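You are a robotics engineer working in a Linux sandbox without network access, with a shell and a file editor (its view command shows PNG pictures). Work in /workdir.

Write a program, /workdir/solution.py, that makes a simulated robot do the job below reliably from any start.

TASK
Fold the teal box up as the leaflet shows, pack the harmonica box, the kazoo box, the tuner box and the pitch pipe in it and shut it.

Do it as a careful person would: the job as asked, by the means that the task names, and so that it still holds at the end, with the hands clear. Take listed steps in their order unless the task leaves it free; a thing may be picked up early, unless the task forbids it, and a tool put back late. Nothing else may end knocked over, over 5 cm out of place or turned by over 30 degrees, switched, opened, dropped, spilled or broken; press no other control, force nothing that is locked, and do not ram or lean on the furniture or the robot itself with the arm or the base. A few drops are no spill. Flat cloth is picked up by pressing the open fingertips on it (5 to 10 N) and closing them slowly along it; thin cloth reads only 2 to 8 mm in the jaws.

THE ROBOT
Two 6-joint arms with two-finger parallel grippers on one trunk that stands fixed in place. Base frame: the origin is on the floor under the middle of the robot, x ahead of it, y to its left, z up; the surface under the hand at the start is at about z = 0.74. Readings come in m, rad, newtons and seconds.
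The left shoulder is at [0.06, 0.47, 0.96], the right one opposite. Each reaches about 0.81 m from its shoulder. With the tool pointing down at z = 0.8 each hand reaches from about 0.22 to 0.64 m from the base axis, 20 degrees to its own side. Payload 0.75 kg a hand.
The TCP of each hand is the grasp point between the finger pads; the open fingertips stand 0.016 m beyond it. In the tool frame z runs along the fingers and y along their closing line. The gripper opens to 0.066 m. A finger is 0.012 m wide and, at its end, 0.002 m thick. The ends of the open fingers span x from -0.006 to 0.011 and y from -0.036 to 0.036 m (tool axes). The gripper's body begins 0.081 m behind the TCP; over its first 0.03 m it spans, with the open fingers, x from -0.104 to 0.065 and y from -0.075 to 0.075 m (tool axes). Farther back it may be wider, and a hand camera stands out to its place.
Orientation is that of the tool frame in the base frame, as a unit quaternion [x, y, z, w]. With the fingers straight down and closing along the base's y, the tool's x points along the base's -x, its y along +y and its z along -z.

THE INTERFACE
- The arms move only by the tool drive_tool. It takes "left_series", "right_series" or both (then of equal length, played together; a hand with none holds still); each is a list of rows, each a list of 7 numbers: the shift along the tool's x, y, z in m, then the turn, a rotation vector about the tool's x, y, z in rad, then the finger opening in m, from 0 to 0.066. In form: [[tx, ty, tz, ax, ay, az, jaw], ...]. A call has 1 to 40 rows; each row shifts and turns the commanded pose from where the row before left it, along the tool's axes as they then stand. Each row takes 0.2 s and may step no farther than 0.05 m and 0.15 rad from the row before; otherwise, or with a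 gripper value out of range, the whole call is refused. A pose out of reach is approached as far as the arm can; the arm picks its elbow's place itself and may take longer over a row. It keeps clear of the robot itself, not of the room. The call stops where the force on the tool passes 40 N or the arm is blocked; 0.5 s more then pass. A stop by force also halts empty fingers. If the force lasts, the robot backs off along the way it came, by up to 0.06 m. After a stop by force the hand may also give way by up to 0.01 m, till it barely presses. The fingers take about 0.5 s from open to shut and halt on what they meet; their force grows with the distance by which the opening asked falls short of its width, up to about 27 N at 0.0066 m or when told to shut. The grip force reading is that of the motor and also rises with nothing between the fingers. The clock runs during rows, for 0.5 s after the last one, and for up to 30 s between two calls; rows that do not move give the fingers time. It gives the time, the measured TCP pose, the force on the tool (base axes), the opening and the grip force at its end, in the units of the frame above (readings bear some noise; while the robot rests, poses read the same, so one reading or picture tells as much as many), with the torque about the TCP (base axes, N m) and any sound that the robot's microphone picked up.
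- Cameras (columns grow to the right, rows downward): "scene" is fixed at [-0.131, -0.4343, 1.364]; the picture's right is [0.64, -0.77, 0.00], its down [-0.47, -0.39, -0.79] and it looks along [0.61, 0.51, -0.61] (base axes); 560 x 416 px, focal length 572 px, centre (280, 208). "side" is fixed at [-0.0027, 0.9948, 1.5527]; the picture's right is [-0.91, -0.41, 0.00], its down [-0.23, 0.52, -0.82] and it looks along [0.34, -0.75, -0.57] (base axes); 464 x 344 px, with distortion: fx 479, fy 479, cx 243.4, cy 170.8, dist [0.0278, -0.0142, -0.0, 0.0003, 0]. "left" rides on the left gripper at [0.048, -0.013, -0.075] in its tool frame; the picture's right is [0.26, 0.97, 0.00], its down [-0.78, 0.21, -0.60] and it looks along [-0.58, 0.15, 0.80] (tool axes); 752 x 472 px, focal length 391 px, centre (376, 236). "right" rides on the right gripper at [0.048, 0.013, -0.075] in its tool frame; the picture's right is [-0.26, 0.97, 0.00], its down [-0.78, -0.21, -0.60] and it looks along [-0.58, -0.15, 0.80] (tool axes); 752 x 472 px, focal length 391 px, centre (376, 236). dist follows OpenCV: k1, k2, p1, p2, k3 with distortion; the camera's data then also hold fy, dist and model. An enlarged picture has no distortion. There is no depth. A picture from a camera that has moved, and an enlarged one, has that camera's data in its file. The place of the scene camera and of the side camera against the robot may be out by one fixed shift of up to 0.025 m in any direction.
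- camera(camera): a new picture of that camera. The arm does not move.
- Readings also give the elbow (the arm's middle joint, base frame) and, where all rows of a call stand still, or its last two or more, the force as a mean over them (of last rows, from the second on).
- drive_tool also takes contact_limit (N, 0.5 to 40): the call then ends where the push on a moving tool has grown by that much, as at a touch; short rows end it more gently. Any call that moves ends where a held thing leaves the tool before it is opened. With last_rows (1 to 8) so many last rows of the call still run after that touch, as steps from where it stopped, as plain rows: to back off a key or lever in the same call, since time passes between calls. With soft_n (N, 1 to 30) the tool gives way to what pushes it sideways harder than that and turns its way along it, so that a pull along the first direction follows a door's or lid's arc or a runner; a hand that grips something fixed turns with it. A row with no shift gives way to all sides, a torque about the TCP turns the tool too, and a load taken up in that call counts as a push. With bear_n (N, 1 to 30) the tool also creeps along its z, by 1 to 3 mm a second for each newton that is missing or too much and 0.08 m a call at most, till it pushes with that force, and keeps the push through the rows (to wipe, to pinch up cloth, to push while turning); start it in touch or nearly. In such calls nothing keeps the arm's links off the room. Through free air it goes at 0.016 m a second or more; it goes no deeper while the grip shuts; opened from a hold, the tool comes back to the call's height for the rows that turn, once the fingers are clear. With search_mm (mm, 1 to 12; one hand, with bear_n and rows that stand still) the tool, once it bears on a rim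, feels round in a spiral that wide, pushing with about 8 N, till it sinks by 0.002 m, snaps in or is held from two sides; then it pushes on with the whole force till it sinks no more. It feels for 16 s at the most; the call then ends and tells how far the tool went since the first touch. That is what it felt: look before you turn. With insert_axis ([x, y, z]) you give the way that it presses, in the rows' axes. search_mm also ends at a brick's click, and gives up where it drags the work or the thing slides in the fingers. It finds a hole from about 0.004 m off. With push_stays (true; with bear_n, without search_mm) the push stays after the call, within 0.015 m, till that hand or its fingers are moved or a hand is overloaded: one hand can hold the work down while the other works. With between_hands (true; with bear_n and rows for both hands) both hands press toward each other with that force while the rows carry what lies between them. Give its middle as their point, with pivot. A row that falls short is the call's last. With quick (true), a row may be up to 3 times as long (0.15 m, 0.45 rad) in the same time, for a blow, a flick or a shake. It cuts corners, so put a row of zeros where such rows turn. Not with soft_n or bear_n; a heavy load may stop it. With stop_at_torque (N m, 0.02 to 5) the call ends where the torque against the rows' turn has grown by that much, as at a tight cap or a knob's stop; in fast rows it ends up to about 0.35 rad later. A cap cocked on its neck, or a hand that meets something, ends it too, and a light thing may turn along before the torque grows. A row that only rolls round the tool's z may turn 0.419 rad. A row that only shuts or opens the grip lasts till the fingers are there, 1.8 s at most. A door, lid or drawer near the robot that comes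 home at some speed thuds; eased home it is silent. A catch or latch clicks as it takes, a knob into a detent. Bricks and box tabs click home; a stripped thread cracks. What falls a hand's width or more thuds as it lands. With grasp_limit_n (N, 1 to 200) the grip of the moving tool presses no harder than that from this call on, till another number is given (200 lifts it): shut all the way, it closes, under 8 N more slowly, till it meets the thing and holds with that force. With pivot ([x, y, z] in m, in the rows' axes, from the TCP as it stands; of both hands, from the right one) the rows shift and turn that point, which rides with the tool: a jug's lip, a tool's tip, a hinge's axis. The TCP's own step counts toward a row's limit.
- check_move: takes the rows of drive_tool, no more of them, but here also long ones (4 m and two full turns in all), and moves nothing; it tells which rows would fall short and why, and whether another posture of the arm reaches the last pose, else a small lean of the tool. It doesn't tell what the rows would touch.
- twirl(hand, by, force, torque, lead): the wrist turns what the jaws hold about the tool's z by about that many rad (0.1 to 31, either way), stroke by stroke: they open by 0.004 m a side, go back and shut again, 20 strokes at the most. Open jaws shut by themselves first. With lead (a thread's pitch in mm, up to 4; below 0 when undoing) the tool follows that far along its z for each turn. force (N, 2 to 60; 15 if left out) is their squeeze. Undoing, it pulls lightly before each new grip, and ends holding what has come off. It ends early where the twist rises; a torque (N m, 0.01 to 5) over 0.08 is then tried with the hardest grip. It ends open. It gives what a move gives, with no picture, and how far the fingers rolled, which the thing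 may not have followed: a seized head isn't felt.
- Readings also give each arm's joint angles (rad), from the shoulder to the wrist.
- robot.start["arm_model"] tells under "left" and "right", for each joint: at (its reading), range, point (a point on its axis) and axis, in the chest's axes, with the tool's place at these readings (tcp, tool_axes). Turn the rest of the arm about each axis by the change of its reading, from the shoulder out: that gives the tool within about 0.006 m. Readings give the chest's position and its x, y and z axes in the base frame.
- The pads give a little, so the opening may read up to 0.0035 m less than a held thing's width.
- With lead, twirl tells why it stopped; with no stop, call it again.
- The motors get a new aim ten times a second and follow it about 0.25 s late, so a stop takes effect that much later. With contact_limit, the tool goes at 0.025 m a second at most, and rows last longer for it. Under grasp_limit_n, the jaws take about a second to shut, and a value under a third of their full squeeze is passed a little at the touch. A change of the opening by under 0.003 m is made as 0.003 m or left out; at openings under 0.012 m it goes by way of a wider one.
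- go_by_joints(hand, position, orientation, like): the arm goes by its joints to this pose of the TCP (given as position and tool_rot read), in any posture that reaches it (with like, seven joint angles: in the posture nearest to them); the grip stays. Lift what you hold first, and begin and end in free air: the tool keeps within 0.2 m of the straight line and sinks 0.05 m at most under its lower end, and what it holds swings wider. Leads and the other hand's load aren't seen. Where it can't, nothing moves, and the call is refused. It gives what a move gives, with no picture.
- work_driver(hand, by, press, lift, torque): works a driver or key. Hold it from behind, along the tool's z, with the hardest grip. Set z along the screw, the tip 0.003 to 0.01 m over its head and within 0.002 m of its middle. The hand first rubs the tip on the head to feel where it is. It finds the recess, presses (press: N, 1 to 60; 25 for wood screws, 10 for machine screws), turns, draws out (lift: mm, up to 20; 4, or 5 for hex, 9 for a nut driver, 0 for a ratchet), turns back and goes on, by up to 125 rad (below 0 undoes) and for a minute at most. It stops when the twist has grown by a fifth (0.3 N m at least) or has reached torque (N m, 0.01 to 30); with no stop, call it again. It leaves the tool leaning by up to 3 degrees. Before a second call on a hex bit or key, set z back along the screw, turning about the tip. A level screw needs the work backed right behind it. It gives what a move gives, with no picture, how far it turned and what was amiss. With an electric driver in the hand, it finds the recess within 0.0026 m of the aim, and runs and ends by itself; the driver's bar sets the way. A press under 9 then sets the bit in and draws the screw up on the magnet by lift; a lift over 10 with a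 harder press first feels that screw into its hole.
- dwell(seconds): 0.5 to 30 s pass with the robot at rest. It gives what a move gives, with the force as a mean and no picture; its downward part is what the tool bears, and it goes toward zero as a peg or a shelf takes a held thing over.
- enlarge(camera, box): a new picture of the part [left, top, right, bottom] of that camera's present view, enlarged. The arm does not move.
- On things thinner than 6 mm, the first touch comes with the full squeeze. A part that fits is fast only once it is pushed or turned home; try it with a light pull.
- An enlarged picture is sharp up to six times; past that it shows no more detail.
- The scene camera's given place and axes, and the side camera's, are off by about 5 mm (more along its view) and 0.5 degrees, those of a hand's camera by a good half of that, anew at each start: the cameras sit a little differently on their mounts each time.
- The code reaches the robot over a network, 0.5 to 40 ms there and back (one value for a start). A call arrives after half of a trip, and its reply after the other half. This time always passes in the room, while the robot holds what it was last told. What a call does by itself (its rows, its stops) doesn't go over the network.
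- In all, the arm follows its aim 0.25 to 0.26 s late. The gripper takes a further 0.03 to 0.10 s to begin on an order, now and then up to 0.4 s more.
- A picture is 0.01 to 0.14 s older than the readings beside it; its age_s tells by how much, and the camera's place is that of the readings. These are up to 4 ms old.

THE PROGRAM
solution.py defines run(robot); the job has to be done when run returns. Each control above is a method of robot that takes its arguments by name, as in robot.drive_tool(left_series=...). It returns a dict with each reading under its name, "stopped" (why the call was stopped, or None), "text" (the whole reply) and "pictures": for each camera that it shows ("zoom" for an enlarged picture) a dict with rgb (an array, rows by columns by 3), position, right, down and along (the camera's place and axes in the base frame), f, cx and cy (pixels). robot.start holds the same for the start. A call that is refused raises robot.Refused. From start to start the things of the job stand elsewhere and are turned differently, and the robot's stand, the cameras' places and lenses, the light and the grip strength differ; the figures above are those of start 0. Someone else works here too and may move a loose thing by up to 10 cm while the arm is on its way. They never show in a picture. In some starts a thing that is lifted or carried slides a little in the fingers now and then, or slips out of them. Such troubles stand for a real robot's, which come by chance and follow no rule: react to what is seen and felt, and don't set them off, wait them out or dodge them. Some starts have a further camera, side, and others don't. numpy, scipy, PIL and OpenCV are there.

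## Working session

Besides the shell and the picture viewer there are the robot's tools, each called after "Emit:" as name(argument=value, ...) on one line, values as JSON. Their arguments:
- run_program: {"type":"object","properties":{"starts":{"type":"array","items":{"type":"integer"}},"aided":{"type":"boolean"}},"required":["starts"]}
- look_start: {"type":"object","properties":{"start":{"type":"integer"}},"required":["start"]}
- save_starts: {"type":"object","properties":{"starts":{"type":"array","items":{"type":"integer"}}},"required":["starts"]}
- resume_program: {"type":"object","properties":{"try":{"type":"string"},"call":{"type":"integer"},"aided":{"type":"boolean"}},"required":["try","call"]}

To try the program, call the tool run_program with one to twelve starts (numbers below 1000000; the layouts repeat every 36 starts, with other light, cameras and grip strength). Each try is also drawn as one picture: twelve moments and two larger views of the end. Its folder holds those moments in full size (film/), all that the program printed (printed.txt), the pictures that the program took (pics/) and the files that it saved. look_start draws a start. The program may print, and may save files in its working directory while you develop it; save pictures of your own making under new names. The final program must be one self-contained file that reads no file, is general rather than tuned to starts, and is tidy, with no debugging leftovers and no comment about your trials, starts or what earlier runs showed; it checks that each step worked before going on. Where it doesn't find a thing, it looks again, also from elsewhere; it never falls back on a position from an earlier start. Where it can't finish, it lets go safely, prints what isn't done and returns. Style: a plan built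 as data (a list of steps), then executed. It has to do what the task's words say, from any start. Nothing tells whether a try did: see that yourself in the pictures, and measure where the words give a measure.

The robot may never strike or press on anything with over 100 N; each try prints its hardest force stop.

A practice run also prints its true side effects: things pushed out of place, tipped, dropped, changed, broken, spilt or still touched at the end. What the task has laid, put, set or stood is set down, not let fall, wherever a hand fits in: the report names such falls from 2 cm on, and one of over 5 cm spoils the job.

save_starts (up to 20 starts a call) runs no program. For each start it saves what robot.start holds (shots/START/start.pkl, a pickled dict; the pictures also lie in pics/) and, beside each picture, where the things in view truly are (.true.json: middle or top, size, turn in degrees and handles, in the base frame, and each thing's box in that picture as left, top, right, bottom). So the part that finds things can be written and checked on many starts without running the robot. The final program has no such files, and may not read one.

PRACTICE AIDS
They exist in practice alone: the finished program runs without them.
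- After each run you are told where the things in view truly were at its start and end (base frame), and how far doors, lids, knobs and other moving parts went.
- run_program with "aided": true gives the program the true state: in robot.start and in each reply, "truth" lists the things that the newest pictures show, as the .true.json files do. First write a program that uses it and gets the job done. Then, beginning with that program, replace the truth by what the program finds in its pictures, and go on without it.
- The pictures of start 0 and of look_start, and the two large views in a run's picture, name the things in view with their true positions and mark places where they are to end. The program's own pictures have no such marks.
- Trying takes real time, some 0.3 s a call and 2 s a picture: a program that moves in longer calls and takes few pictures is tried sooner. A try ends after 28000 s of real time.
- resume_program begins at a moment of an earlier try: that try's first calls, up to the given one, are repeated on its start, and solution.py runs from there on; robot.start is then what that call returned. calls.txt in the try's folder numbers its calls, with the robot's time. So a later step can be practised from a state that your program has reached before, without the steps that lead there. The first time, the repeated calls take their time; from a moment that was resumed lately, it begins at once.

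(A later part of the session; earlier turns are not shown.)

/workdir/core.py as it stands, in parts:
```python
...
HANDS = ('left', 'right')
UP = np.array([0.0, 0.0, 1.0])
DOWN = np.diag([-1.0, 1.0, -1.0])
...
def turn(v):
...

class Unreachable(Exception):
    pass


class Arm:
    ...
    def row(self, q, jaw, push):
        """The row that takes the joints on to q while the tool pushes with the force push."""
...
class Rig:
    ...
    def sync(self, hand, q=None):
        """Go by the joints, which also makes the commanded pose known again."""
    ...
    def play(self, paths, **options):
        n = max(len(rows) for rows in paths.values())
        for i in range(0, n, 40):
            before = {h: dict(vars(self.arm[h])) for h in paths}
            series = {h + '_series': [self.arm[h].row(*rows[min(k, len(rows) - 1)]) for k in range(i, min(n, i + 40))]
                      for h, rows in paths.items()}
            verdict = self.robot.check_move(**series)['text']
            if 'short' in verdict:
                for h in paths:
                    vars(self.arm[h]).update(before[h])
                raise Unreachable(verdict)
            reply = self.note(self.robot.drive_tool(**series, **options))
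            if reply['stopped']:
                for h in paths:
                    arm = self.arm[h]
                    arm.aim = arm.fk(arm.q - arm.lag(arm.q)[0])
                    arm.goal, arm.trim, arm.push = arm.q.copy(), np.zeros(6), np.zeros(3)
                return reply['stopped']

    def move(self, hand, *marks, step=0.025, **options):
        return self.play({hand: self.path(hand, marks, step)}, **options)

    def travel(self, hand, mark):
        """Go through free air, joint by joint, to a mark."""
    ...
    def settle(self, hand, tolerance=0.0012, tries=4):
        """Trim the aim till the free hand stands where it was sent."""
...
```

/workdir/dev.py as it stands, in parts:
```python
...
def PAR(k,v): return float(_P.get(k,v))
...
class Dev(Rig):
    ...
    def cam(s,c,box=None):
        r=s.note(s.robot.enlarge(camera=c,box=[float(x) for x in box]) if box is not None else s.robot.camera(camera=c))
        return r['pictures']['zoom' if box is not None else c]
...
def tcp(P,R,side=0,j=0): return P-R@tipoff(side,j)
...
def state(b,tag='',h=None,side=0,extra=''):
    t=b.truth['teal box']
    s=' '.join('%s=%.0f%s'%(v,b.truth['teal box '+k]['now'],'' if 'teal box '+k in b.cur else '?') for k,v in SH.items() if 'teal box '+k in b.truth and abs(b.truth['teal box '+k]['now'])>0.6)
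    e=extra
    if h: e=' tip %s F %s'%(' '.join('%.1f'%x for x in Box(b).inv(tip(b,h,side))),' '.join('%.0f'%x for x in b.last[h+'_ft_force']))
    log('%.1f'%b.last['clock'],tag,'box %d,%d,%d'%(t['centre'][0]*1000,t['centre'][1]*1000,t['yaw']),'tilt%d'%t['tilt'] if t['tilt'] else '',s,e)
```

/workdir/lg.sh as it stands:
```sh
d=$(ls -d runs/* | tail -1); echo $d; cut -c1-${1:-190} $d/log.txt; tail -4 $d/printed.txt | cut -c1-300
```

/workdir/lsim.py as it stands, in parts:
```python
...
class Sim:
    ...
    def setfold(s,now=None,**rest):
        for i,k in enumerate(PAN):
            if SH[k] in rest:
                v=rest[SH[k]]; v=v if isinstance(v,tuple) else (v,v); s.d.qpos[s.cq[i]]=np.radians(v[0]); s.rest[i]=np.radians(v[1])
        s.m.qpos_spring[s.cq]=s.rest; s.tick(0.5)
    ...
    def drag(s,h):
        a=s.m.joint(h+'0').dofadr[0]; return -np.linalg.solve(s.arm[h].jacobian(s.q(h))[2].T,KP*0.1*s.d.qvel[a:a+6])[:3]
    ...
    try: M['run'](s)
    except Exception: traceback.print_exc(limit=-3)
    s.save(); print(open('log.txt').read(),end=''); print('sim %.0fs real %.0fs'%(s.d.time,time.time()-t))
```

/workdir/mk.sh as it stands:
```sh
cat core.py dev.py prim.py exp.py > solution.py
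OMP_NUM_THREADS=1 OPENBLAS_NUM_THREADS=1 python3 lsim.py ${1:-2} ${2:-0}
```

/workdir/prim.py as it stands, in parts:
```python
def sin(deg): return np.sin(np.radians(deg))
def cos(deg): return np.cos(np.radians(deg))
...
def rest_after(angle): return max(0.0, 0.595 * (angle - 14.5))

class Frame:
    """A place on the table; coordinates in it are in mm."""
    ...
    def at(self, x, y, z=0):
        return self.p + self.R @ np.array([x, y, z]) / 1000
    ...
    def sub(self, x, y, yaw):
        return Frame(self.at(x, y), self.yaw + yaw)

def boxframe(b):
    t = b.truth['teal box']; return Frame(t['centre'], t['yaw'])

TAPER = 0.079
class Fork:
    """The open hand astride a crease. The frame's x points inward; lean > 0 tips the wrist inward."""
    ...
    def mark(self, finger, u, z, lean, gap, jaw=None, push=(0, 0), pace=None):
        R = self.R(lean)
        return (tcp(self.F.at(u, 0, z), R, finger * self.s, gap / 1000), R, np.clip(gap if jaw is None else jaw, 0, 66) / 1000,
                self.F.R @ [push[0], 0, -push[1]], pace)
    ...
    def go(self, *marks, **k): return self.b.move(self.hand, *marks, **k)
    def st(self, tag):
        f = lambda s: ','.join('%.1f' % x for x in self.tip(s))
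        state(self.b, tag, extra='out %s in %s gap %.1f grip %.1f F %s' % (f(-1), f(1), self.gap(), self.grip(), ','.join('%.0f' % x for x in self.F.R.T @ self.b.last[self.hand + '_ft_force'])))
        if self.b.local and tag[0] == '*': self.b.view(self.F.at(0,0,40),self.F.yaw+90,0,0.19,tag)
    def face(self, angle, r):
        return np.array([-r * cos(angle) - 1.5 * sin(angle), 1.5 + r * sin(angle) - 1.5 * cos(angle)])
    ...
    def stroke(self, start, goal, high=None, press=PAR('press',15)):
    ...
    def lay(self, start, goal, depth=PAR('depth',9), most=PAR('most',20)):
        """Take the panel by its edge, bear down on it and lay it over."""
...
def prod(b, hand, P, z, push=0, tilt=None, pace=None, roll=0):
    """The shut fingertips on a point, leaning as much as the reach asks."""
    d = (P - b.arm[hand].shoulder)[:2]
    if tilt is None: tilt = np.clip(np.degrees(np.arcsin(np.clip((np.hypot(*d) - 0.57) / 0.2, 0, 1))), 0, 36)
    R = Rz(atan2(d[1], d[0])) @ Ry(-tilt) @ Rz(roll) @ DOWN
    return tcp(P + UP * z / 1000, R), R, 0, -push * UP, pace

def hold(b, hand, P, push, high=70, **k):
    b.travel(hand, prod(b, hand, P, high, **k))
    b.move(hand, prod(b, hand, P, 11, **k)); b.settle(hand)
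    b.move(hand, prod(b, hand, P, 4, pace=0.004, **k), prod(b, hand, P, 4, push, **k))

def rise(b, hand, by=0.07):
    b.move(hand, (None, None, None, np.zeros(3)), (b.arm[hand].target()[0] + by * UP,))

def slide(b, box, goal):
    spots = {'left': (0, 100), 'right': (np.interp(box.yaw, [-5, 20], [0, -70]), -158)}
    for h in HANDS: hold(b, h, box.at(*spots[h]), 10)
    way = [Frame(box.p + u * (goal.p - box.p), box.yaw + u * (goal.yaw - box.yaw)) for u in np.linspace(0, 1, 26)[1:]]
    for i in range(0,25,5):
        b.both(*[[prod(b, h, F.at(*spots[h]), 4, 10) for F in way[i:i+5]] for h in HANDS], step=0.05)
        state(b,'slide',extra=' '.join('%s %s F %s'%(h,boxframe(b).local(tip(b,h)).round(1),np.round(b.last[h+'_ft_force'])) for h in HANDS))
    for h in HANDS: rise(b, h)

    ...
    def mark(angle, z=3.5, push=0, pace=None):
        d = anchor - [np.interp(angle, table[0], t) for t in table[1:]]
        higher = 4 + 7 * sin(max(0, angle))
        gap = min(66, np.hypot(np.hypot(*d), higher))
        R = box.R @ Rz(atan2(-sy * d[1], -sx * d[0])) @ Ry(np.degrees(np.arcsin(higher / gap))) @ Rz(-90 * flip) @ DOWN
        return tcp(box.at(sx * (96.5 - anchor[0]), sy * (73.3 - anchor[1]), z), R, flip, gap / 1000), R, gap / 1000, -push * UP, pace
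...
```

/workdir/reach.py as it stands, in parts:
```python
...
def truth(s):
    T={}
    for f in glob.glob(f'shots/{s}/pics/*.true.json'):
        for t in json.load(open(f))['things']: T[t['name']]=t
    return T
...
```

```bash
cd /workdir && python3 - <<'E'
s=open('prim.py').read()
s=s[:s.index('def slide(')]
s+='''def drag(b, box, goal):
    """Press on the floor of the blank and draw it over the table."""
    hold(b, 'left', box.p, 12)
    b.move('left', *[prod(b, 'left', box.p + u * (goal - box.p), 4, 12) for u in np.linspace(0, 1, 12)[1:]])
    rise(b, 'left')

def carry(b, box, goal, angle, sx=-1):
    """Take a raised side and set the box elsewhere."""
    fork = lambda F: Fork(b, 'left', F.sub(96.5 * sx, 0, 90 + 90 * sx), -sx)
    def on(F, r, gap, lift=0):
        f = fork(F); u, z = f.face(angle, r)
        return f.mark(0, u + 1.5, z + lift, angle - 90, gap)
    b.travel('left', on(box, 75, 36)); b.move('left', on(box, 55, 36)); b.settle('left')
    b.move('left', on(box, 24, 36), on(box, 24, 0), on(box, 24, 0), grasp_limit_n=200); state(b, 'held')
    way = [Frame(box.p + u * (goal.p - box.p), box.yaw + u * (goal.yaw - box.yaw)) for u in np.linspace(0, 1, 9)]
    b.move('left', *[on(F, 24, 0, 3) for F in way], on(goal, 24, 0), step=0.015)
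    b.move('left', on(goal, 24, 36), on(goal, 24, 36), on(goal, 75, 36)); state(b, 'carried')

def ear(b, box, sx, sy, side, start, goal, flip, r=PAR('er',35), up=PAR('eup',32)):
    """Grip an ear from above and swing it in."""
    def on(a, gap, higher=0):
        s = np.interp(a, [start, 70], [side, min(side + 3, 86)])
        u, inward = np.array([sx * cos(s), 0, sin(s)]), np.array([-sx * sin(s), 0, cos(s)])
        out = lambda a: np.array([0, sy * cos(a), 0]) + sin(a) * inward
        x = flip * out(min(a, PAR('most', 140)))
        R = box.R @ np.array([x, np.cross(-u, x), -u]).T
        return tcp(box.at(*([sx * 96.5, sy * 73.3, 1.5] + (up + higher) * u + r * out(a))), R), R, gap / 1000
    b.travel('left', on(start, 36, 45)); b.move('left', on(start, 36, 24)); b.settle('left')
    b.move('left', on(start, 36), on(start, 0), on(start, 0), grasp_limit_n=200); state(b, 'ear held')
    for part in np.split(np.linspace(start, goal, 24), 3):
        b.move('left', *[on(a, 0) for a in part]); state(b, 'swing %.0f' % part[-1])
    rest = rest_after(goal)
    b.move('left', *[on(a, 0) for a in np.linspace(goal, rest, 10)]); state(b, 'back')
    b.move('left', on(rest, 26), on(rest, 26), on(rest, 26, 45)); state(b, 'ear rest')
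'''
open('prim.py','w').write(s)
E
cat > exp.py <<'E'
PARK={'right':([0.33,-0.2,0.93],DOWN,0.0)}
def side(b,sx):
    n=('left','right')[sx>0]+' side'
    A=lambda:Fork(b,'left',boxframe(b).sub(96.5*sx,0,90+90*sx),-sx)
    A().stroke(0,33,high=70)
    for k in range(4):
        A().stroke(now(b,n),125)
        if now(b,n)>56: break
    A().lay(now(b,n),150); rise(b,'left',0.03)
def now(b,n): return b.truth['teal box '+n]['now']
def run(robot):
    b=Dev(robot)
    for h in HANDS: b.sync(h)
    if b.local:
        robot.setfold(LS=82,RS=82,LF=-5,RF=-5)
    else:
        drag(b,boxframe(b),np.array([0.43,0.16,0.74])); state(b,'dragged')
        b.travel('right',PARK['right'])
        b.cam('side')
        side(b,-1)
        carry(b,boxframe(b),Frame((0.39,0.18),0),now(b,'left side'))
        side(b,1)
        carry(b,boxframe(b),Frame((0.385,0.18),0),now(b,'left side'))
    state(b,'SIDES')
    for sx,n in ((-1,'left'),(1,'right')):
        hold(b,'right',boxframe(b).at(-sx*PAR('ax',70),-165),10); state(b,'anchor','right')
        ear(b,boxframe(b),sx,-1,now(b,n+' side'),now(b,n+' front ear'),150,-1)
        rise(b,'right'); rise(b,'left',0.06)
    state(b,'EARS')
E
BOX="(0.385,0.18,0)" sh mk.sh
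```

```text
1.5 SIDES box 384,179,0   
8.2 anchor box 385,180,0  LS=82 RS=82 LF=-5 RF=-5  tip 69.5 -165.0 4.2 F -2 -2 21
16.0 ear held box 386,182,0 tilt2 LS=80 RS=82 FW=2 BW=-2 LF=-5 RF=-5 LID=-1 
19.7 swing 42 box 385,181,0 tilt1 LS=84 RS=82 FW=1 BW=-1 LF=42 RF=-5 
23.4 swing 96 box 383,180,0  LS=87 RS=82 LF=95 RF=-5 
26.7 swing 150 box 381,180,1  LS=85 RS=82 FW=-1 LF=139 RF=-5 
30.9 back box 382,180,0  LS=87 RS=82 LF=80 RF=-5 
32.8 ear rest box 382,180,0  LS=82 RS=82 LF=74 RF=-5 
sim 33s real 8sTraceback (most recent call last):
  File "../solution.py", line 198, in move
    return self.play({hand: self.path(hand, marks, step)}, **options)
           ~~~~~~~~~^^^^^^^^^^^^^^^^^^^^^^^^^^^^^^^^^^^^^^^^^^^^^^^^^
  File "../solution.py", line 189, in play
    reply = self.note(self.robot.drive_tool(**series, **options))
                      ~~~~~~~~~~~~~~~~~~~~~^^^^^^^^^^^^^^^^^^^^^
  File "/workdir/lsim.py", line 135, in drive_tool
    assert len(ser[h])<=40 and np.linalg.norm(ser[h][:,:3],axis=1).max()<=0.05 and np.linalg.norm(ser[h][:,3:6],axis=1).max()<=0.15 and 0<=ser[h][:,6].min() and ser[h][:,6].max()<=0.0660001
           ^^^^^^^^^^^^^^^^^^^^^^^^^^^^^^^^^^^^^^^^^^^^^^^^^^^^^^^^^^^^^^^^^^^^^^^^^^^^^^^^^^^^^^^^^^^^^^^^^^^^^^^^^^^^^^^^^^^^^^^^^^^^^^^^^^^^^^^^^^^^^^^^^^^^^^^^^^^^^^^^^^^^^^^^^^^^^^^^^^
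AssertionError
```

```bash
cd /workdir && sed -i 's/traceback.print_exc(limit=-3)/print(" | ".join("%s:%d"%(f.name,f.lineno) for f in traceback.extract_tb(sys.exc_info()[2])),repr(sys.exc_info()[1]))/' lsim.py && sed -i 's/ser\[h\]\[:,6\].max()<=0.0660001$/ser[h][:,6].max()<=0.0660001,(h,np.linalg.norm(ser[h][:,:3],axis=1).round(3),np.linalg.norm(ser[h][:,3:6],axis=1).round(2))/' lsim.py && BOX="(0.385,0.18,0)" sh mk.sh | tail -12
```

```text
<module>:201 | run:454 | rise:391 | move:198 | play:189 | drive_tool:135 AssertionError(('right', array([0.011, 0.011, 0.05 , 0.026, 0.023]), array([0.02, 0.02, 0.04, 0.01, 0.  ])))
1.5 SIDES box 384,179,0   
8.2 anchor box 385,180,0  LS=82 RS=82 LF=-5 RF=-5  tip 69.5 -165.0 4.2 F -2 -2 21
16.0 ear held box 386,182,0 tilt2 LS=80 RS=82 FW=2 BW=-2 LF=-5 RF=-5 LID=-1 
19.7 swing 42 box 385,181,0 tilt1 LS=84 RS=82 FW=1 BW=-1 LF=42 RF=-5 
23.4 swing 96 box 383,180,0  LS=87 RS=82 LF=95 RF=-5 
26.7 swing 150 box 381,180,1  LS=85 RS=82 FW=-1 LF=139 RF=-5 
30.9 back box 382,180,0  LS=87 RS=82 LF=80 RF=-5 
32.8 ear rest box 382,180,0  LS=82 RS=82 LF=74 RF=-5 
sim 33s real 8s
```

```bash
cd /workdir && python3 - <<'E'
s=open('core.py').read()
s=s.replace('''        for i in range(0, n, 40):
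            before = {h: dict(vars(self.arm[h])) for h in paths}
            series = {h + '_series': [self.arm[h].row(*rows[min(k, len(rows) - 1)]) for k in range(i, min(n, i + 40))]
                      for h, rows in paths.items()}
''','''        done = 0
        while done < n:
            before = {h: dict(vars(self.arm[h])) for h in paths}
            series = {h + '_series': [] for h in paths}
            while done < n and max(map(len, series.values())) < 39:
                rows = {h: self.arm[h].row(*way[min(done, len(way) - 1)]) for h, way in paths.items()}
                long = any(np.linalg.norm(r[:3]) > 0.049 or np.linalg.norm(r[3:6]) > 0.149 for r in rows.values())
                for h, r in rows.items():
                    series[h + '_series'] += halves(r) if long else [r]
                done += 1
''')
s=s.replace('''class Unreachable(Exception):''','''def halves(row):
    shift, spin = np.array(row[:3]) / 2, np.array(row[3:6]) / 2
    return [[float(x) for x in np.r_[t, spin, row[6]]] for t in (shift, turn(spin).T @ shift)]


class Unreachable(Exception):''')
open('core.py','w').write(s)
E
BOX="(0.385,0.18,0)" sh mk.sh | tail -9
```

```text
23.4 swing 96 box 383,180,0  LS=87 RS=82 LF=95 RF=-5 
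26.7 swing 150 box 381,180,1  LS=85 RS=82 FW=-1 LF=139 RF=-5 
30.9 back box 382,180,0  LS=87 RS=82 LF=80 RF=-5 
32.8 ear rest box 382,180,0  LS=82 RS=82 LF=74 RF=-5 
TEXT TOUCH leftf-1/rightrail
TEXT TOUCH leftrail/rightmotor
TEXT TOUCH leftf-1/rightmotor
42.9 anchor box 382,180,0  LS=82 RS=82 LF=74 RF=-5  tip -60.0 -172.2 2.7 F 5 -6 30
sim 43s real 10s
```

Emit:
run_program(starts=[2], aided=true)

```text
start 2: the program crashed; ended at 242 s after 242 calls; force stops 0; side effects: none; picture: runs/026_start2/film.png
truly, at the start (base frame, m): teal box middle [0.399, 0.106, 0.741], turned 19.0 degrees; harmonica box middle [0.383, -0.19, 0.759], turned -88.0 degrees; teal box inside top [0.398, 0.107, 0.743], turned 19.0 degrees; kazoo box middle [0.456, -0.186, 0.759], turned -85.0 degrees; tuner box middle [0.309, -0.195, 0.759], turned -91.0 degrees; pitch pipe middle [0.533, -0.181, 0.757], turned -86.0 degrees; goods board middle [0.423, -0.188, 0.744], turned -86.0 degrees; teal box left side middle [0.285, 0.066, 0.741], turned to 0.0 degrees (shut 90.0, open 0.0); teal box left front ear middle [0.318, -0.031, 0.741], turned to -0.0 degrees (shut 90.0, open 0.0); teal box left back ear middle [0.252, 0.161, 0.741], turned to 0.0 degrees (shut 90.0, open 0.0); teal box inner wall middle [0.449, -0.041, 0.741], turned to -0.0 degrees (shut 90.0, open 0.0); teal box front wall middle [0.432, 0.01, 0.741], turned to -0.0 degrees (shut 90.0, open 0.0); teal box wall top middle [0.441, -0.016, 0.741], turned to -0.0 degrees (shut 90.0, open 0.0); teal box back wall middle [0.366, 0.201, 0.741], turned to -0.0 degrees (shut 90.0, open 0.0); teal box left lid wing middle [0.229, 0.258, 0.741], turned to 0.0 degrees (shut 90.0, open 0.0); teal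 box lid middle [0.334, 0.291, 0.741], turned to 0.0 degrees (shut 90.0, open 0.0)
truly, at the end (base frame, m): teal box middle [0.386, 0.179, 0.742], turned 0.0 degrees; harmonica box middle [0.383, -0.19, 0.759], turned -88.0 degrees; teal box inside top [0.386, 0.181, 0.743], turned 0.0 degrees; kazoo box middle [0.456, -0.186, 0.759], turned -85.0 degrees; tuner box middle [0.309, -0.195, 0.759], turned -91.0 degrees; pitch pipe middle [0.533, -0.181, 0.757], turned -86.0 degrees; teal box right front ear middle [0.486, 0.076, 0.765], turned to -1.0 degrees (shut 90.0, open 0.0); teal box inner wall middle [0.385, 0.024, 0.742], turned to 0.1 degrees (shut 90.0, open 0.0); teal box wall top middle [0.385, 0.051, 0.742], turned to -0.1 degrees (shut 90.0, open 0.0); teal box front wall middle [0.385, 0.079, 0.742], turned to 0.0 degrees (shut 90.0, open 0.0); teal box left front ear middle [0.283, 0.078, 0.765], turned to -3.8 degrees (shut 90.0, open 0.0); teal box left side middle [0.286, 0.18, 0.765], turned to 81.7 degrees (shut 90.0, open 0.0); teal box right side middle [0.486, 0.179, 0.765], turned to 80.7 degrees (shut 90.0, open 0.0); goods board middle [0.423, -0.188, 0.744], turned -86.0 degrees; teal box left back ear middle [0.283, 0.28, 0.765], turned to -7.9 degrees (shut 90.0, open 0.0); teal box back wall middle [0.386, 0.28, 0.742], turned to 0.0 degrees (shut 90.0, open 0.0)
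truly, parts that move: teal box left side turns from 90 (shut) to 0 (open) degrees: 0 at the start, 0 to 145.8 on the way, 81.7 at the end; teal box left front ear turns from 90 (shut) to 0 (open) degrees: -0 at the start, -18.7 to -0 on the way, -3.8 at the end; teal box left back ear turns from 90 (shut) to 0 (open) degrees: 0 at the start, -18.9 to 0.2 on the way, -7.9 at the end; teal box inner wall turns from 90 (shut) to 0 (open) degrees: -0 at the start, -0.4 to 0.1 on the way, 0.1 at the end; teal box front wall turns from 90 (shut) to 0 (open) degrees: -0 at the start, -0 to 2.5 on the way, 0 at the end; teal box wall top turns from 90 (shut) to 0 (open) degrees: -0 at the start, -0.2 to 0.4 on the way, -0.1 at the end; teal box back wall turns from 90 (shut) to 0 (open) degrees: -0 at the start, -1.7 to 0.9 on the way, 0 at the end; teal box left lid wing turns from 90 (shut) to 0 (open) degrees: 0 at the start, 0 to 0.2 on the way, 0.2 at the end
Traceback (most recent call last):
  File "solution.py", line 463, in run
    hold(b,'right',boxframe(b).at(-sx*PAR('ax',70),-165),10); state(b,'anchor','right')
    ~~~~^^^^^^^^^^^^^^^^^^^^^^^^^^^^^^^^^^^^^^^^^^^^^^^^^^^^
  File "solution.py", line 397, in hold
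    b.travel(hand, prod(b, hand, P, high, **k))
    ~~~~~~~~^^^^^^^^^^^^^^^^^^^^^^^^^^^^^^^^^^^
  File "solution.py", line 223, in travel
    return self.play({hand: rows})
           ~~~~~~~~~^^^^^^^^^^^^^^
  File "solution.py", line 199, in play
    raise Unreachable(verdict)
<run_path>.Unreachable: right hand would fall short: row 3, 4 (row 3: the arm would meet the other arm; short by 0.012 m and 0.035 rad; no clear posture reaches the last pose from here; it does with the tool turned by [0.122, 0.227, 0.0] rad about the base axes)
```

```bash
cd /workdir && sh lg.sh | grep -v -E ' (stand|touch|\*fold [0-9]+|\*grip|\*swung) box'
```

```text
runs/026_start2
13.9 dragged box 416,145,21   
32.1 rest box 411,143,21  LS=10 out -54.4,11.9 in 10.1,11.5 gap 64.5 grip 0.0 F 3,-13,-7
48.5 rest box 412,143,21  LS=20 out -48.2,17.7 in 15.3,11.1 gap 63.8 grip 0.0 F 4,-12,-7
63.7 rest box 412,143,21  LS=36 out -44.9,18.8 in 14.4,9.4 gap 60.0 grip 0.0 F 4,-12,-8
73.9 rest box 412,143,21  LS=49 out -37.8,19.0 in 21.8,10.7 gap 60.2 grip 0.1 F 4,-12,-8
84.9 rest box 412,143,21  LS=56 out -31.2,12.5 in 31.0,10.2 gap 62.2 grip 0.0 F 3,-12,-8
96.9 *laid box 408,143,20  LS=146 LF=-18 LB=-19 out 22.7,18.9 in 35.2,7.4 gap 17.0 grip 11.0 F -13,16,29
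102.9 *rest box 406,138,21  LS=82 LF=-8 LB=-8 out -16.6,64.9 in 19.4,65.0 gap 36.0 grip 0.1 F -0,-2,-8
108.6 held box 406,139,21  LS=82 LF=-8 LB=-8 
113.3 carried box 389,179,0  LS=82 LF=-8 LB=-8 
133.9 rest box 388,180,0  LS=81 RS=10 LF=-8? LB=-8? out -54.6,15.3 in 8.9,14.1 gap 63.5 grip 0.1 F -12,8,-7
149.7 rest box 386,181,0  LS=81 RS=28 LF=-8? LB=-8? out -53.7,21.3 in 8.4,14.4 gap 62.5 grip 0.0 F -2,1,-8
167.8 rest box 384,182,0  LS=81 RS=47 LF=-8? LB=-8? out -44.0,18.2 in 15.9,12.0 gap 60.2 grip 0.1 F -4,2,-8
181.8 rest box 382,183,0  LS=81 RS=61 LF=-8? LB=-8? out -33.4,17.0 in 21.4,12.4 gap 55.0 grip 0.0 F -2,1,-8
194.1 *laid box 366,184,-2  LS=81 RS=142 LF=-8 RF=-12 LB=-8 RB=-12 out 34.6,17.9 in 45.6,8.2 gap 14.7 grip 7.5 F -8,4,18
200.1 *rest box 384,179,-1  LS=81 RS=81 LF=-8? RF=-1 LB=-8? RB=-1 out -17.6,66.2 in 18.4,66.1 gap 36.0 grip 0.0 F -14,10,-4
206.7 held box 384,179,-1  LS=81 RS=81 LF=-8 RF=-1? LB=-8 RB=-1? 
211.1 carried box 385,179,0  LS=81 RS=81 LF=-8 RF=-1? LB=-8 RB=-1? 
211.1 SIDES box 385,179,0  LS=81 RS=81 LF=-8 RF=-1? LB=-8 RB=-1? 
216.7 anchor box 386,179,0  LS=81 RS=81 LF=-8 RF=-1 LB=-8 RB=-1?  tip 72.1 -165.1 5.4 F 10 13 15
222.5 ear held box 386,179,0 tilt3 LS=79 RS=81 FW=2 BW=-2 LF=-5 RF=-1 LB=-8 RB=-1? 
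226.1 swing 40 box 386,179,0 tilt1 LS=114 RS=81 FW=1 BW=-2 RF=-1 LB=-8 RB=-1? 
229.9 swing 95 box 386,179,0  LS=82 RS=81 LF=-4 RF=-1 LB=-8 RB=-1? 
233.3 swing 150 box 386,179,0  LS=82 RS=81 LF=-4 RF=-1 LB=-8 RB=-1? 
237.3 back box 386,179,0  LS=82 RS=81 LF=-4 RF=-1 LB=-8 RB=-1? 
239.3 ear rest box 386,179,0  LS=82 RS=81 LF=-4 RF=-1 LB=-8 RB=-1? 
           ~~~~~~~~~^^^^^^^^^^^^^^
  File "solution.py", line 199, in play
    raise Unreachable(verdict)
<run_path>.Unreachable: right hand would fall short: row 3, 4 (row 3: the arm would meet the other arm; short by 0.012 m and 0.035 rad; no clear posture reaches the last pose from here; it does with the tool turned by [0.122, 0.227, 0.0] rad about the base axes)
```

```bash
cd /workdir && grep -n -E ' 21[01]\.[0-9]' runs/026_start2/calls.txt | cut -c1-150; head -3 runs/026_start2/calls.txt | cut -c1-200
python3 - <<'E'
s=open('prim.py').read()
s=s.replace('''    b.move('left', on(start, 36), on(start, 0), on(start, 0), grasp_limit_n=200); state(b, 'ear held')
    for part in np.split(np.linspace(start, goal, 24), 3):
        b.move('left', *[on(a, 0) for a in part]); state(b, 'swing %.0f' % part[-1])
    rest = rest_after(goal)
    b.move('left', *[on(a, 0) for a in np.linspace(goal, rest, 10)]); state(b, 'back')
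    b.move('left', on(rest, 26), on(rest, 26), on(rest, 26, 45)); state(b, 'ear rest')''','''    lift = PAR('lift', 4)
    b.move('left', on(start, 36, -3), on(start, 36), on(start, 0), on(start, 0), on(start, 0, lift), grasp_limit_n=200); state(b, 'ear held')
    for part in np.split(np.linspace(start, goal, 24), 3):
        b.move('left', *[on(a, 0, lift) for a in part]); state(b, 'swing %.0f' % part[-1])
    rest = rest_after(goal)
    b.move('left', *[on(a, 0, lift) for a in np.linspace(goal, rest, 10)]); state(b, 'back')
    b.move('left', on(rest, 0), on(rest, 26), on(rest, 26), on(rest, 26, 45)); state(b, 'ear rest')''').replace("up=PAR('eup',32)","up=PAR('eup',29)")
open('prim.py','w').write(s)
E
cat > exp.py <<'E'
PARK={'right':([0.33,-0.2,0.93],DOWN,0.0),'left':([0.40,0.25,0.93],DOWN,0.066)}
def now(b,n): return b.truth['teal box '+n]['now']
def run(robot):
    b=Dev(robot)
    for h in HANDS: b.sync(h)
    if b.local:
        robot.setfold(LS=82,RS=82,LF=-5,RF=-5)
    else: b.cam('side'); b.cam('scene')
    state(b,'SIDES')
    for sx,n in ((-1,'left'),(1,'right')):
        hold(b,'right',boxframe(b).at(-sx*PAR('ax',70),-165),10); state(b,'anchor','right')
        ear(b,boxframe(b),sx,-1,now(b,n+' side'),now(b,n+' front ear'),155,-1)
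        b.travel('left',PARK['left']); rise(b,'right')
    b.travel('right',PARK['right'])
    if not b.local: b.cam('side'); b.cam('scene')
    state(b,'EARS')
E
BOX="(0.385,0.18,0)" sh mk.sh | tail -12
```

```text
207:207 211.1 s drive_tool
208:208 211.1 s check_move
1 0.8 s go_by_joints
2 1.6 s go_by_joints
3 1.6 s check_move
<module>:201 | run:450 | ear:431 | travel:214 | posture:113 | ik:93 Unreachable('left arm: too far')
1.5 SIDES box 384,179,0   
8.2 anchor box 385,180,0  LS=82 RS=82 LF=-5 RF=-5  tip 69.5 -165.0 4.2 F -2 -2 21
16.6 ear held box 387,182,0 tilt1 LS=80 RS=82 FW=-4 LF=-5 RF=-5 WT=1 IW=2 
20.3 swing 44 box 385,181,0 tilt1 LS=80 RS=82 FW=-2 LF=43 RF=-5 IW=1 
24.0 swing 99 box 383,180,0  LS=81 RS=82 LF=98 RF=-5 
27.3 swing 155 box 383,181,0  LS=77 RS=82 FW=-2 BW=-1 LF=140 RF=-5 WT=1 IW=1 
31.5 back box 383,181,0  LS=80 RS=82 LF=83 RF=-5 
33.6 ear rest box 383,181,0  LS=82 RS=82 LF=75 RF=-5 
41.7 anchor box 383,181,0  LS=82 RS=82 LF=75 RF=-5  tip -70.2 -165.8 3.1 F -1 -1 19
sim 42s real 9s
```

```bash
cd /workdir && python3 - <<'E'
s=open('prim.py').read()
s=s.replace('''        s = np.interp(a, [start, 70], [side, min(side + 3, 86)])
        u, inward = np.array([sx * cos(s), 0, sin(s)]), np.array([-sx * sin(s), 0, cos(s)])
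        out = lambda a: np.array([0, sy * cos(a), 0]) + sin(a) * inward
        x = flip * out(min(a, PAR('most', 140)))
        R = box.R @ np.array([x, np.cross(-u, x), -u]).T
        return tcp(box.at(*([sx * 96.5, sy * 73.3, 1.5] + (up + higher) * u + r * out(a))), R), R, gap / 1000
''','''        def axes(s, a):
            u, inward = np.array([sx * cos(s), 0, sin(s)]), np.array([-sx * sin(s), 0, cos(s)])
            return u, np.array([0, sy * cos(a), 0]) + sin(a) * inward
        s = np.interp(a, [start, 70], [side, min(side + 3, 86)])
        u, x = axes(np.interp(a, [start, 70], [87, s]), min(a, PAR('most', 145)))
        R = box.R @ np.array([flip * x, np.cross(-u, flip * x), -u]).T
        u, out = axes(s, a)
        return tcp(box.at(*([sx * 96.5, sy * 73.3, 1.5 + higher] + up * u + r * out)), R), R, gap / 1000
''')
open('prim.py','w').write(s)
E
sed -i "s/    state(b,'SIDES')/    if not b.local: carry(b,boxframe(b),Frame((0.375,0.18),0),now(b,'left side'))\n    state(b,'SIDES')/" exp.py
BOX="(0.375,0.18,0)" sh mk.sh | tail -9
```

```text
27.1 swing 155 box 373,181,0 tilt1 LS=78 RS=82 BW=-2 LF=145 RF=-5 LID=-1 
31.5 back box 373,181,0  LS=81 RS=82 LF=83 RF=-5 
33.6 ear rest box 373,181,0  LS=82 RS=82 LF=78 RF=-5 
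41.7 anchor box 373,181,0  LS=82 RS=82 LF=78 RF=-5  tip -70.2 -165.8 3.1 F -0 -1 19
48.7 ear held box 373,181,0  LS=82 RS=83 FW=-2 LF=78 RF=-5 WT=1 IW=1 
52.5 swing 44 box 372,181,0 tilt1 LS=82 RS=84 FW=-3 BW=1 LF=78 RF=44 WT=1 IW=1 
TEXT TOUCH leftd405/rightmotor TOUCH leftd405/rightd405
56.2 swing 99 box 378,182,-11 tilt1 LS=82 RS=77 FW=-4 BW=1 LF=78 RF=83 WT=1 IW=1 
sim 56s real 12s
```

Emit:
resume_program(try="026_start2", call=207, aided=true)

```text
start 2: the program crashed; ended at 282 s after 92 calls; force stops 0; side effects: kit box inner is still touched; kit box right front ear is still touched; picture: runs/027_start2/film.png
truly, at the start (base frame, m): teal box middle [0.399, 0.106, 0.741], turned 19.0 degrees; harmonica box middle [0.383, -0.19, 0.759], turned -88.0 degrees; teal box inside top [0.398, 0.107, 0.743], turned 19.0 degrees; kazoo box middle [0.456, -0.186, 0.759], turned -85.0 degrees; tuner box middle [0.309, -0.195, 0.759], turned -91.0 degrees; pitch pipe middle [0.533, -0.181, 0.757], turned -86.0 degrees; goods board middle [0.423, -0.188, 0.744], turned -86.0 degrees; teal box left side middle [0.285, 0.066, 0.741], turned to 0.0 degrees (shut 90.0, open 0.0); teal box left front ear middle [0.318, -0.031, 0.741], turned to -0.0 degrees (shut 90.0, open 0.0); teal box left back ear middle [0.252, 0.161, 0.741], turned to 0.0 degrees (shut 90.0, open 0.0); teal box inner wall middle [0.449, -0.041, 0.741], turned to -0.0 degrees (shut 90.0, open 0.0); teal box front wall middle [0.432, 0.01, 0.741], turned to -0.0 degrees (shut 90.0, open 0.0); teal box wall top middle [0.441, -0.016, 0.741], turned to -0.0 degrees (shut 90.0, open 0.0); teal box back wall middle [0.366, 0.201, 0.741], turned to -0.0 degrees (shut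 90.0, open 0.0); teal box left lid wing middle [0.229, 0.258, 0.741], turned to 0.0 degrees (shut 90.0, open 0.0); teal box lid middle [0.334, 0.291, 0.741], turned to 0.0 degrees (shut 90.0, open 0.0)
truly, at the end (base frame, m): teal box middle [0.379, 0.18, 0.743], turned -2.0 degrees; harmonica box middle [0.383, -0.19, 0.759], turned -88.0 degrees; teal box inside top [0.379, 0.181, 0.744], turned -2.0 degrees; kazoo box middle [0.456, -0.186, 0.759], turned -85.0 degrees; tuner box middle [0.309, -0.195, 0.759], turned -91.0 degrees; pitch pipe middle [0.533, -0.181, 0.757], turned -86.0 degrees; teal box right front ear middle [0.447, 0.11, 0.77], turned to 101.1 degrees (shut 90.0, open 0.0); teal box inner wall middle [0.373, 0.025, 0.742], turned to 1.0 degrees (shut 90.0, open 0.0); teal box right side middle [0.478, 0.176, 0.767], turned to 83.8 degrees (shut 90.0, open 0.0); teal box wall top middle [0.374, 0.052, 0.742], turned to 0.6 degrees (shut 90.0, open 0.0); teal box left front ear middle [0.304, 0.103, 0.771], turned to 76.9 degrees (shut 90.0, open 0.0); teal box front wall middle [0.375, 0.079, 0.743], turned to -2.2 degrees (shut 90.0, open 0.0); teal box left side middle [0.279, 0.183, 0.766], turned to 81.9 degrees (shut 90.0, open 0.0); teal box right back ear middle [0.482, 0.276, 0.766], turned to -1.0 degrees (shut 90.0, open 0.0); teal box back wall middle [0.382, 0.28, 0.742], turned to 0.2 degrees (shut 90.0, open 0.0); goods board middle [0.423, -0.188, 0.744], turned -86.0 degrees
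truly, parts that move: teal box left side turns from 90 (shut) to 0 (open) degrees: 0 at the start, 0 to 145.8 on the way, 81.9 at the end; teal box left front ear turns from 90 (shut) to 0 (open) degrees: -0 at the start, -18.7 to 146.9 on the way, 76.9 at the end; teal box left back ear turns from 90 (shut) to 0 (open) degrees: 0 at the start, -18.9 to 0.2 on the way, -7.9 at the end; teal box inner wall turns from 90 (shut) to 0 (open) degrees: -0 at the start, -0 to 2.1 on the way, 1 at the end; teal box front wall turns from 90 (shut) to 0 (open) degrees: -0 at the start, -3.5 to 0.3 on the way, -2.2 at the end; teal box wall top turns from 90 (shut) to 0 (open) degrees: -0 at the start, -0.1 to 1 on the way, 0.6 at the end; teal box back wall turns from 90 (shut) to 0 (open) degrees: -0 at the start, -0.9 to 0.9 on the way, 0.2 at the end; teal box left lid wing turns from 90 (shut) to 0 (open) degrees: 0 at the start, 0 to 0.2 on the way, 0.2 at the end
Traceback (most recent call last):
  File "solution.py", line 453, in run
    ear(b,boxframe(b),sx,-1,now(b,n+' side'),now(b,n+' front ear'),155,-1)
    ~~~^^^^^^^^^^^^^^^^^^^^^^^^^^^^^^^^^^^^^^^^^^^^^^^^^^^^^^^^^^^^^^^^^^^
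  File "solution.py", line 437, in ear
    b.move('left', *[on(a, 0, lift) for a in part]); state(b, 'swing %.0f' % part[-1])
    ~~~~~~^^^^^^^^^^^^^^^^^^^^^^^^^^^^^^^^^^^^^^^^^
  File "solution.py", line 209, in move
    return self.play({hand: self.path(hand, marks, step)}, **options)
                            ~~~~~~~~~^^^^^^^^^^^^^^^^^^^
  File "solution.py", line 178, in path
    q = arm.ik(p0 + (p - p0) * u, turn(w * u) @ R0, q + arm.offset) - arm.offset
        ~~~~~~^^^^^^^^^^^^^^^^^^^^^^^^^^^^^^^^^^^^^^^^^^^^^^^^^^^^^
  File "solution.py", line 100, in ik
    raise Unreachable('%s arm: joint at its end %s' % (self.name, q))
<run_path>.Unreachable: left arm: joint at its end [ 0.70515283  0.83829635  1.15924415  0.07345788  1.23181526 -3.04218988]
```

```bash
cd /workdir && sh lg.sh
```

```text
runs/027_start2
218.4 held box 384,179,0  LS=80 RS=81 LF=-8 LB=-8 
222.8 carried box 375,178,-1  LS=81 RS=81 LF=-8 LB=-8 
222.8 SIDES box 375,178,-1  LS=81 RS=81 LF=-8 LB=-8 
231.1 anchor box 375,179,-1  LS=81 RS=81 LF=-8 RF=-1 LB=-8  tip 69.6 -166.8 5.0 F 5 6 16
238.6 ear held box 375,178,-1  LS=85 RS=81 FW=-1 LF=-9 RF=-1 LB=-8 
242.2 swing 42 box 373,178,0  LS=84 RS=81 FW=-2 LF=40 RF=-1 LB=-8 IW=1 
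246.0 swing 98 box 376,179,-1  LS=83 RS=81 FW=-2 LF=97 RF=-1 LB=-8 IW=1 
249.4 swing 155 box 379,180,-2 tilt1 LS=82 RS=81 FW=-4 LF=147 RF=-1 LB=-8 IW=1 
253.6 back box 378,180,-2  LS=83 RS=81 FW=-2 BW=-1 LF=84 RF=-1 LB=-8 IW=1 
255.3 ear rest box 378,180,-2  LS=82 RS=81 LF=77 RF=-1 LB=-8 
265.5 anchor box 378,180,-2  LS=82 RS=81 LF=77 RF=-1 LB=-8 RB=-1  tip -70.4 -167.4 3.2 F 1 5 16
275.0 ear held box 380,179,-2 tilt1 LS=82 RS=86 FW=-3 BW=-1 LF=77 LB=-8? RB=-1 WT=1 IW=2 
278.6 swing 46 box 380,179,-2  LS=82 RS=84 FW=-2 LF=77 RF=47 LB=-8? RB=-1 WT=1 IW=1 
282.4 swing 101 box 379,180,-2 tilt1 LS=82 RS=84 FW=-2 LF=77 RF=101 LB=-8? RB=-1 IW=1 
        ~~~~~~^^^^^^^^^^^^^^^^^^^^^^^^^^^^^^^^^^^^^^^^^^^^^^^^^^^^^
  File "solution.py", line 100, in ik
    raise Unreachable('%s arm: joint at its end %s' % (self.name, q))
<run_path>.Unreachable: left arm: joint at its end [ 0.70515283  0.83829635  1.15924415  0.07345788  1.23181526 -3.04218988]
```

```bash
cd /workdir
cat >> prim.py <<'E'

def chain(wall, bend, r):
    """Outer face of the front wall, the wall top and the inner wall up to r, in the front's section."""
    p, points = np.array([0, 1.5]), []
    for angle, length in ((wall, 48.1), (wall + bend, 6.9), (wall + 2 * bend, r)):
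        along, out = np.array([-cos(angle), sin(angle)]), np.array([-sin(angle), -cos(angle)])
        points += [p + 1.5 * out + u * length * along for u in np.linspace(0, 1, 25)]
        p = p + length * along
    return np.array(points)

def curl(b, box, wall, bend, r=PAR('r',38)):
    f = Fork(b, 'left', box.sub(0, -76.5, 90), PAR('cflip',1))
    #        wall, bend, lean, clear, push in, push down, slide
    keys = np.array([(wall, bend, -15, 25, 0, 1, 0), (wall + 13, bend + 11, -20, 20, 1.5, 4, 2), (70, 57, -30, 12, 2.5, 6, 5), (78, 60, -36, 4, 3, 8, 9),
                     (85, 63, -33, -1.5, 3, 10, 12), (90, 70, -14, -2.5, 1, 10, 12), (90, 80, 4, -3, 0, 10, 12), (90, 90, 18, -4, 0, 10, 12)], float)
    def on(k, higher=0):
        w, a, lean, clear, inward, down, slide = k
        P = chain(w, a, r); d = (P - P[-1]).T
        depth, width = np.array([sin(lean), cos(lean)]) @ d, np.array([-cos(lean), sin(lean)]) @ d
        span = max((width - TAPER * depth)[depth >= -20].max(), 0)
        gap = min(66, span + max(clear, 0))
        return f.mark(1, P[-1, 0] + slide * PAR('slide',1) - higher * 0.7, P[-1, 1] + higher, lean, gap, min(66, span + clear), (inward, down))
    start = keys[0] * [1, 1, 1, 1, 0, 0, 0]
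    b.travel('left', on(start, 40)); f.go(on(start, 10)); b.settle('left'); f.st('*above')
    for k0, k1 in zip(keys, keys[1:]):
        f.go(*[on(k0 + u * (k1 - k0)) for u in np.linspace(0, 1, 6)[1:]], grasp_limit_n=200); f.st('*%d,%d' % tuple(k1[:2]))
    p, R, *_ = on(keys[-1])
    f.go((p, R, 0), (p, R, 0)); f.st('*squeeze')
    f.go((p, R, 0.04, np.zeros(3)), (p, R, 0.04), (p + 0.06 * UP, f.R(0))); f.st('*off')
E
cat > exp.py <<'E'
def now(b,n): return b.truth['teal box '+n]['now']
def run(robot):
    b=Dev(robot)
    for h in HANDS: b.sync(h)
    robot.setfold(LS=82,RS=82,LF=77,RF=77,FW=45,WT=PAR('psi',38),IW=PAR('psi',38))
    curl(b,boxframe(b),now(b,'front wall'),now(b,'inner wall'))
E
BOX="(0.375,0.18,0)" CFG="mut=0.45 mucc=0.45" sh mk.sh | cut -c1-170
```

```text
<module>:201 | run:475 | curl:464 | travel:214 | posture:113 | ik:93 Unreachable('left arm: too far')
sim 2s real 1s
```

View /workdir/tmp/l.png

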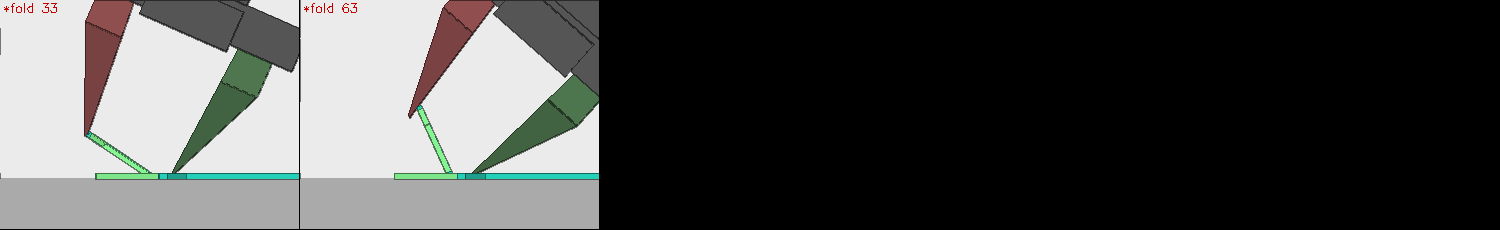

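```bash
cd /workdir && sed -i 's/(wall, bend, -15, 25, 0, 1, 0), (wall + 13, bend + 11, -20, 20, 1.5, 4, 2), (70, 57, -30, 12/(wall, bend, 0, 15, 0, 1, 0), (wall + 13, bend + 11, -10, 15, 1.5, 4, 2), (70, 57, -25, 12/; s/ - higher \* 0.7, P/ - min(higher, 10) * 0.7, P/' prim.py && BOX="(0.375,0.18,0)" CFG="mut=0.45 mucc=0.45" sh mk.sh | cut -c1-170
```

```text
5.8 *above box 374,180,0  LS=81 RS=81 FW=44 LF=78 RF=78 WT=38 IW=38 out -115.7,10.9 in -100.7,10.9 gap 15.0 grip 0.0 F -22,-15,-9
7.3 *13,10 box 374,180,0  LS=81 RS=81 FW=44 LF=78 RF=78 WT=38 IW=38 out -91.4,25.4 in -76.7,28.3 gap 15.0 grip 0.0 F 32,20,8
9.2 *70,57 box 374,220,0  LS=88 RS=88 FW=50 LF=88 RF=88 WT=63 IW=55 out -24.5,24.8 in 27.1,49.2 gap 57.1 grip 0.6 F -21,-11,10
10.8 *78,60 box 374,223,0  LS=90 RS=90 FW=64 LF=88 RF=88 WT=63 IW=55 out -4.3,16.5 in 41.7,51.0 gap 57.5 grip 2.4 F 22,16,25
12.3 *85,63 box 374,223,0  LS=90 RS=90 FW=64 LF=88 RF=88 WT=65 IW=54 out -0.7,21.8 in 41.7,50.5 gap 51.3 grip 6.4 F -19,-7,24
STOP force 40
13.8 *90,70 box 374,224,0  LS=84 RS=84 FW=52 LF=83 RF=83 WT=58 IW=53 out -3.6,42.8 in 31.5,52.2 gap 36.4 grip 0.0 F -1,0,3
STOP force 40
14.7 *90,80 box 377,244,-1  LS=81 RS=81 FW=44 LF=78 RF=78 WT=38 IW=38 out -15.3,37.4 in 17.6,42.5 gap 33.3 grip 0.0 F -3,-2,-0
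TEXT TOUCH inner wall/leftrail
16.6 *90,90 box 378,284,-1 tilt1 LS=82 RS=82 FW=39 BW=-1 LF=77 RF=77 WT=47 IW=45 out 15.5,5.6 in 31.9,1.0 gap 17.0 grip 1.9 F -0,-2,12
18.1 *squeeze box 378,284,-1 tilt1 LS=82 RS=82 FW=38 BW=-2 LF=77 RF=77 WT=46 IW=46 LID=-1 out 20.3,3.1 in 20.3,3.1 gap -0.0 grip 22.0 F 1,1,12
20.2 *off box 377,296,0  LS=81 RS=81 FW=45 LF=78 RF=78 WT=38 IW=38 out -1.5,70.8 in 38.5,71.1 gap 40.0 grip 0.0 F 11,9,6
sim 20s real 3s
```

View /workdir/tmp/l.png

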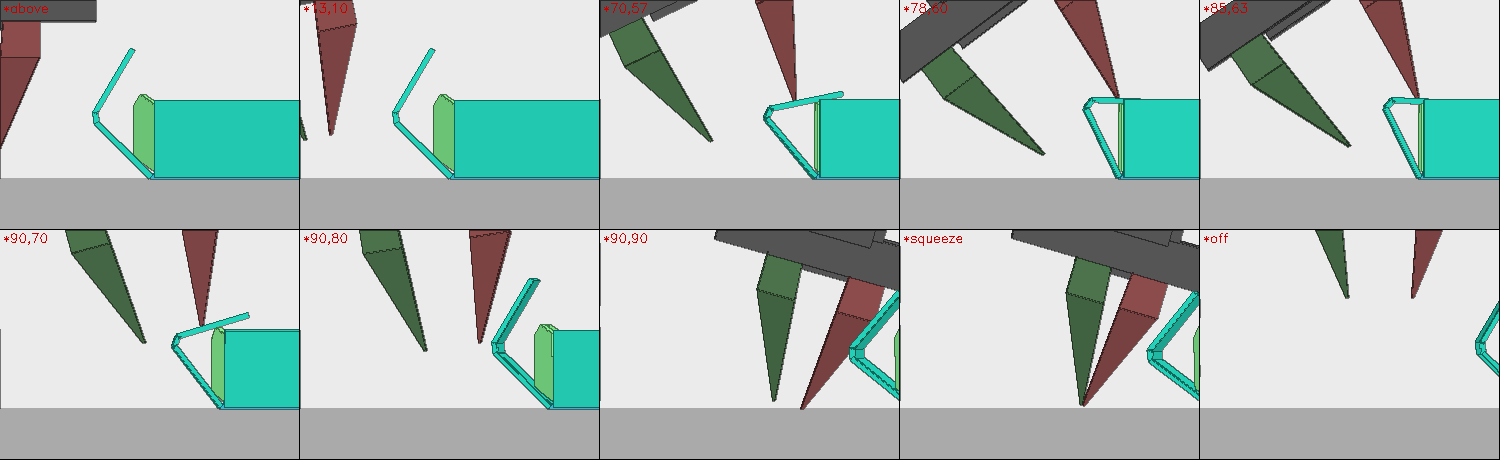

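```bash
cd /workdir && sed -i "s/    curl(b,boxframe/    b.note(robot.dwell(seconds=0.5))\n    curl(b,boxframe/" exp.py && BOX="(0.375,0.18,0)" CFG="mut=0.45 mucc=0.45" sh mk.sh | cut -c1-170
```

```text
6.6 *above box 374,180,0  LS=81 RS=81 FW=44 LF=78 RF=78 WT=38 IW=38 out -51.3,85.6 in -23.5,85.6 gap 27.8 grip 0.0 F 2,2,9
8.1 *57,49 box 374,184,0  LS=81 RS=81 FW=55 LF=82 RF=82 WT=53 IW=52 out -40.3,52.3 in 15.9,62.7 gap 57.2 grip 0.0 F 13,10,10
9.6 *70,57 box 373,187,0  LS=89 RS=89 FW=70 LF=88 RF=88 WT=60 IW=57 out -16.7,23.4 in 34.7,48.6 gap 57.3 grip 0.1 F 16,12,15
11.2 *78,60 box 372,189,0  LS=89 RS=89 FW=79 LF=89 RF=89 WT=63 IW=60 out 0.6,3.7 in 46.3,38.7 gap 57.5 grip 0.9 F 21,15,18
12.7 *85,63 box 372,188,0  LS=90 RS=90 FW=83 LF=89 RF=89 WT=67 IW=64 out 4.8,1.2 in 46.3,28.9 gap 49.9 grip 0.7 F -21,-11,8
14.2 *90,70 box 372,189,0  LS=90 RS=90 FW=85 LF=89 RF=89 WT=70 IW=73 out 8.6,1.0 in 45.7,10.8 gap 38.3 grip 7.4 F -15,-10,2
15.7 *90,80 box 371,192,0  LS=88 RS=88 FW=88 LF=90 RF=90 WT=73 IW=80 out 11.2,4.4 in 39.8,3.2 gap 28.6 grip 22.0 F -11,-8,4
17.2 *90,90 box 371,192,0  LS=88 RS=88 FW=91 LF=92 RF=92 WT=70 IW=80 out 4.8,13.6 in 40.0,3.5 gap 36.7 grip 22.0 F 0,-2,16
18.7 *squeeze box 371,192,0  LS=88 RS=88 FW=91 LF=92 RF=92 WT=70 IW=81 out 4.6,13.7 in 39.9,3.5 gap 36.7 grip 22.0 F 1,-2,16
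20.8 *off box 374,178,0 tilt3 LS=88 RS=88 FW=83 BW=-3 LF=89 RF=89 WT=59 IW=68 LID=-2 out -4.1,72.1 in 38.6,72.1 gap 42.7 grip 11.1 F 10,9,6
sim 21s real 4s
```

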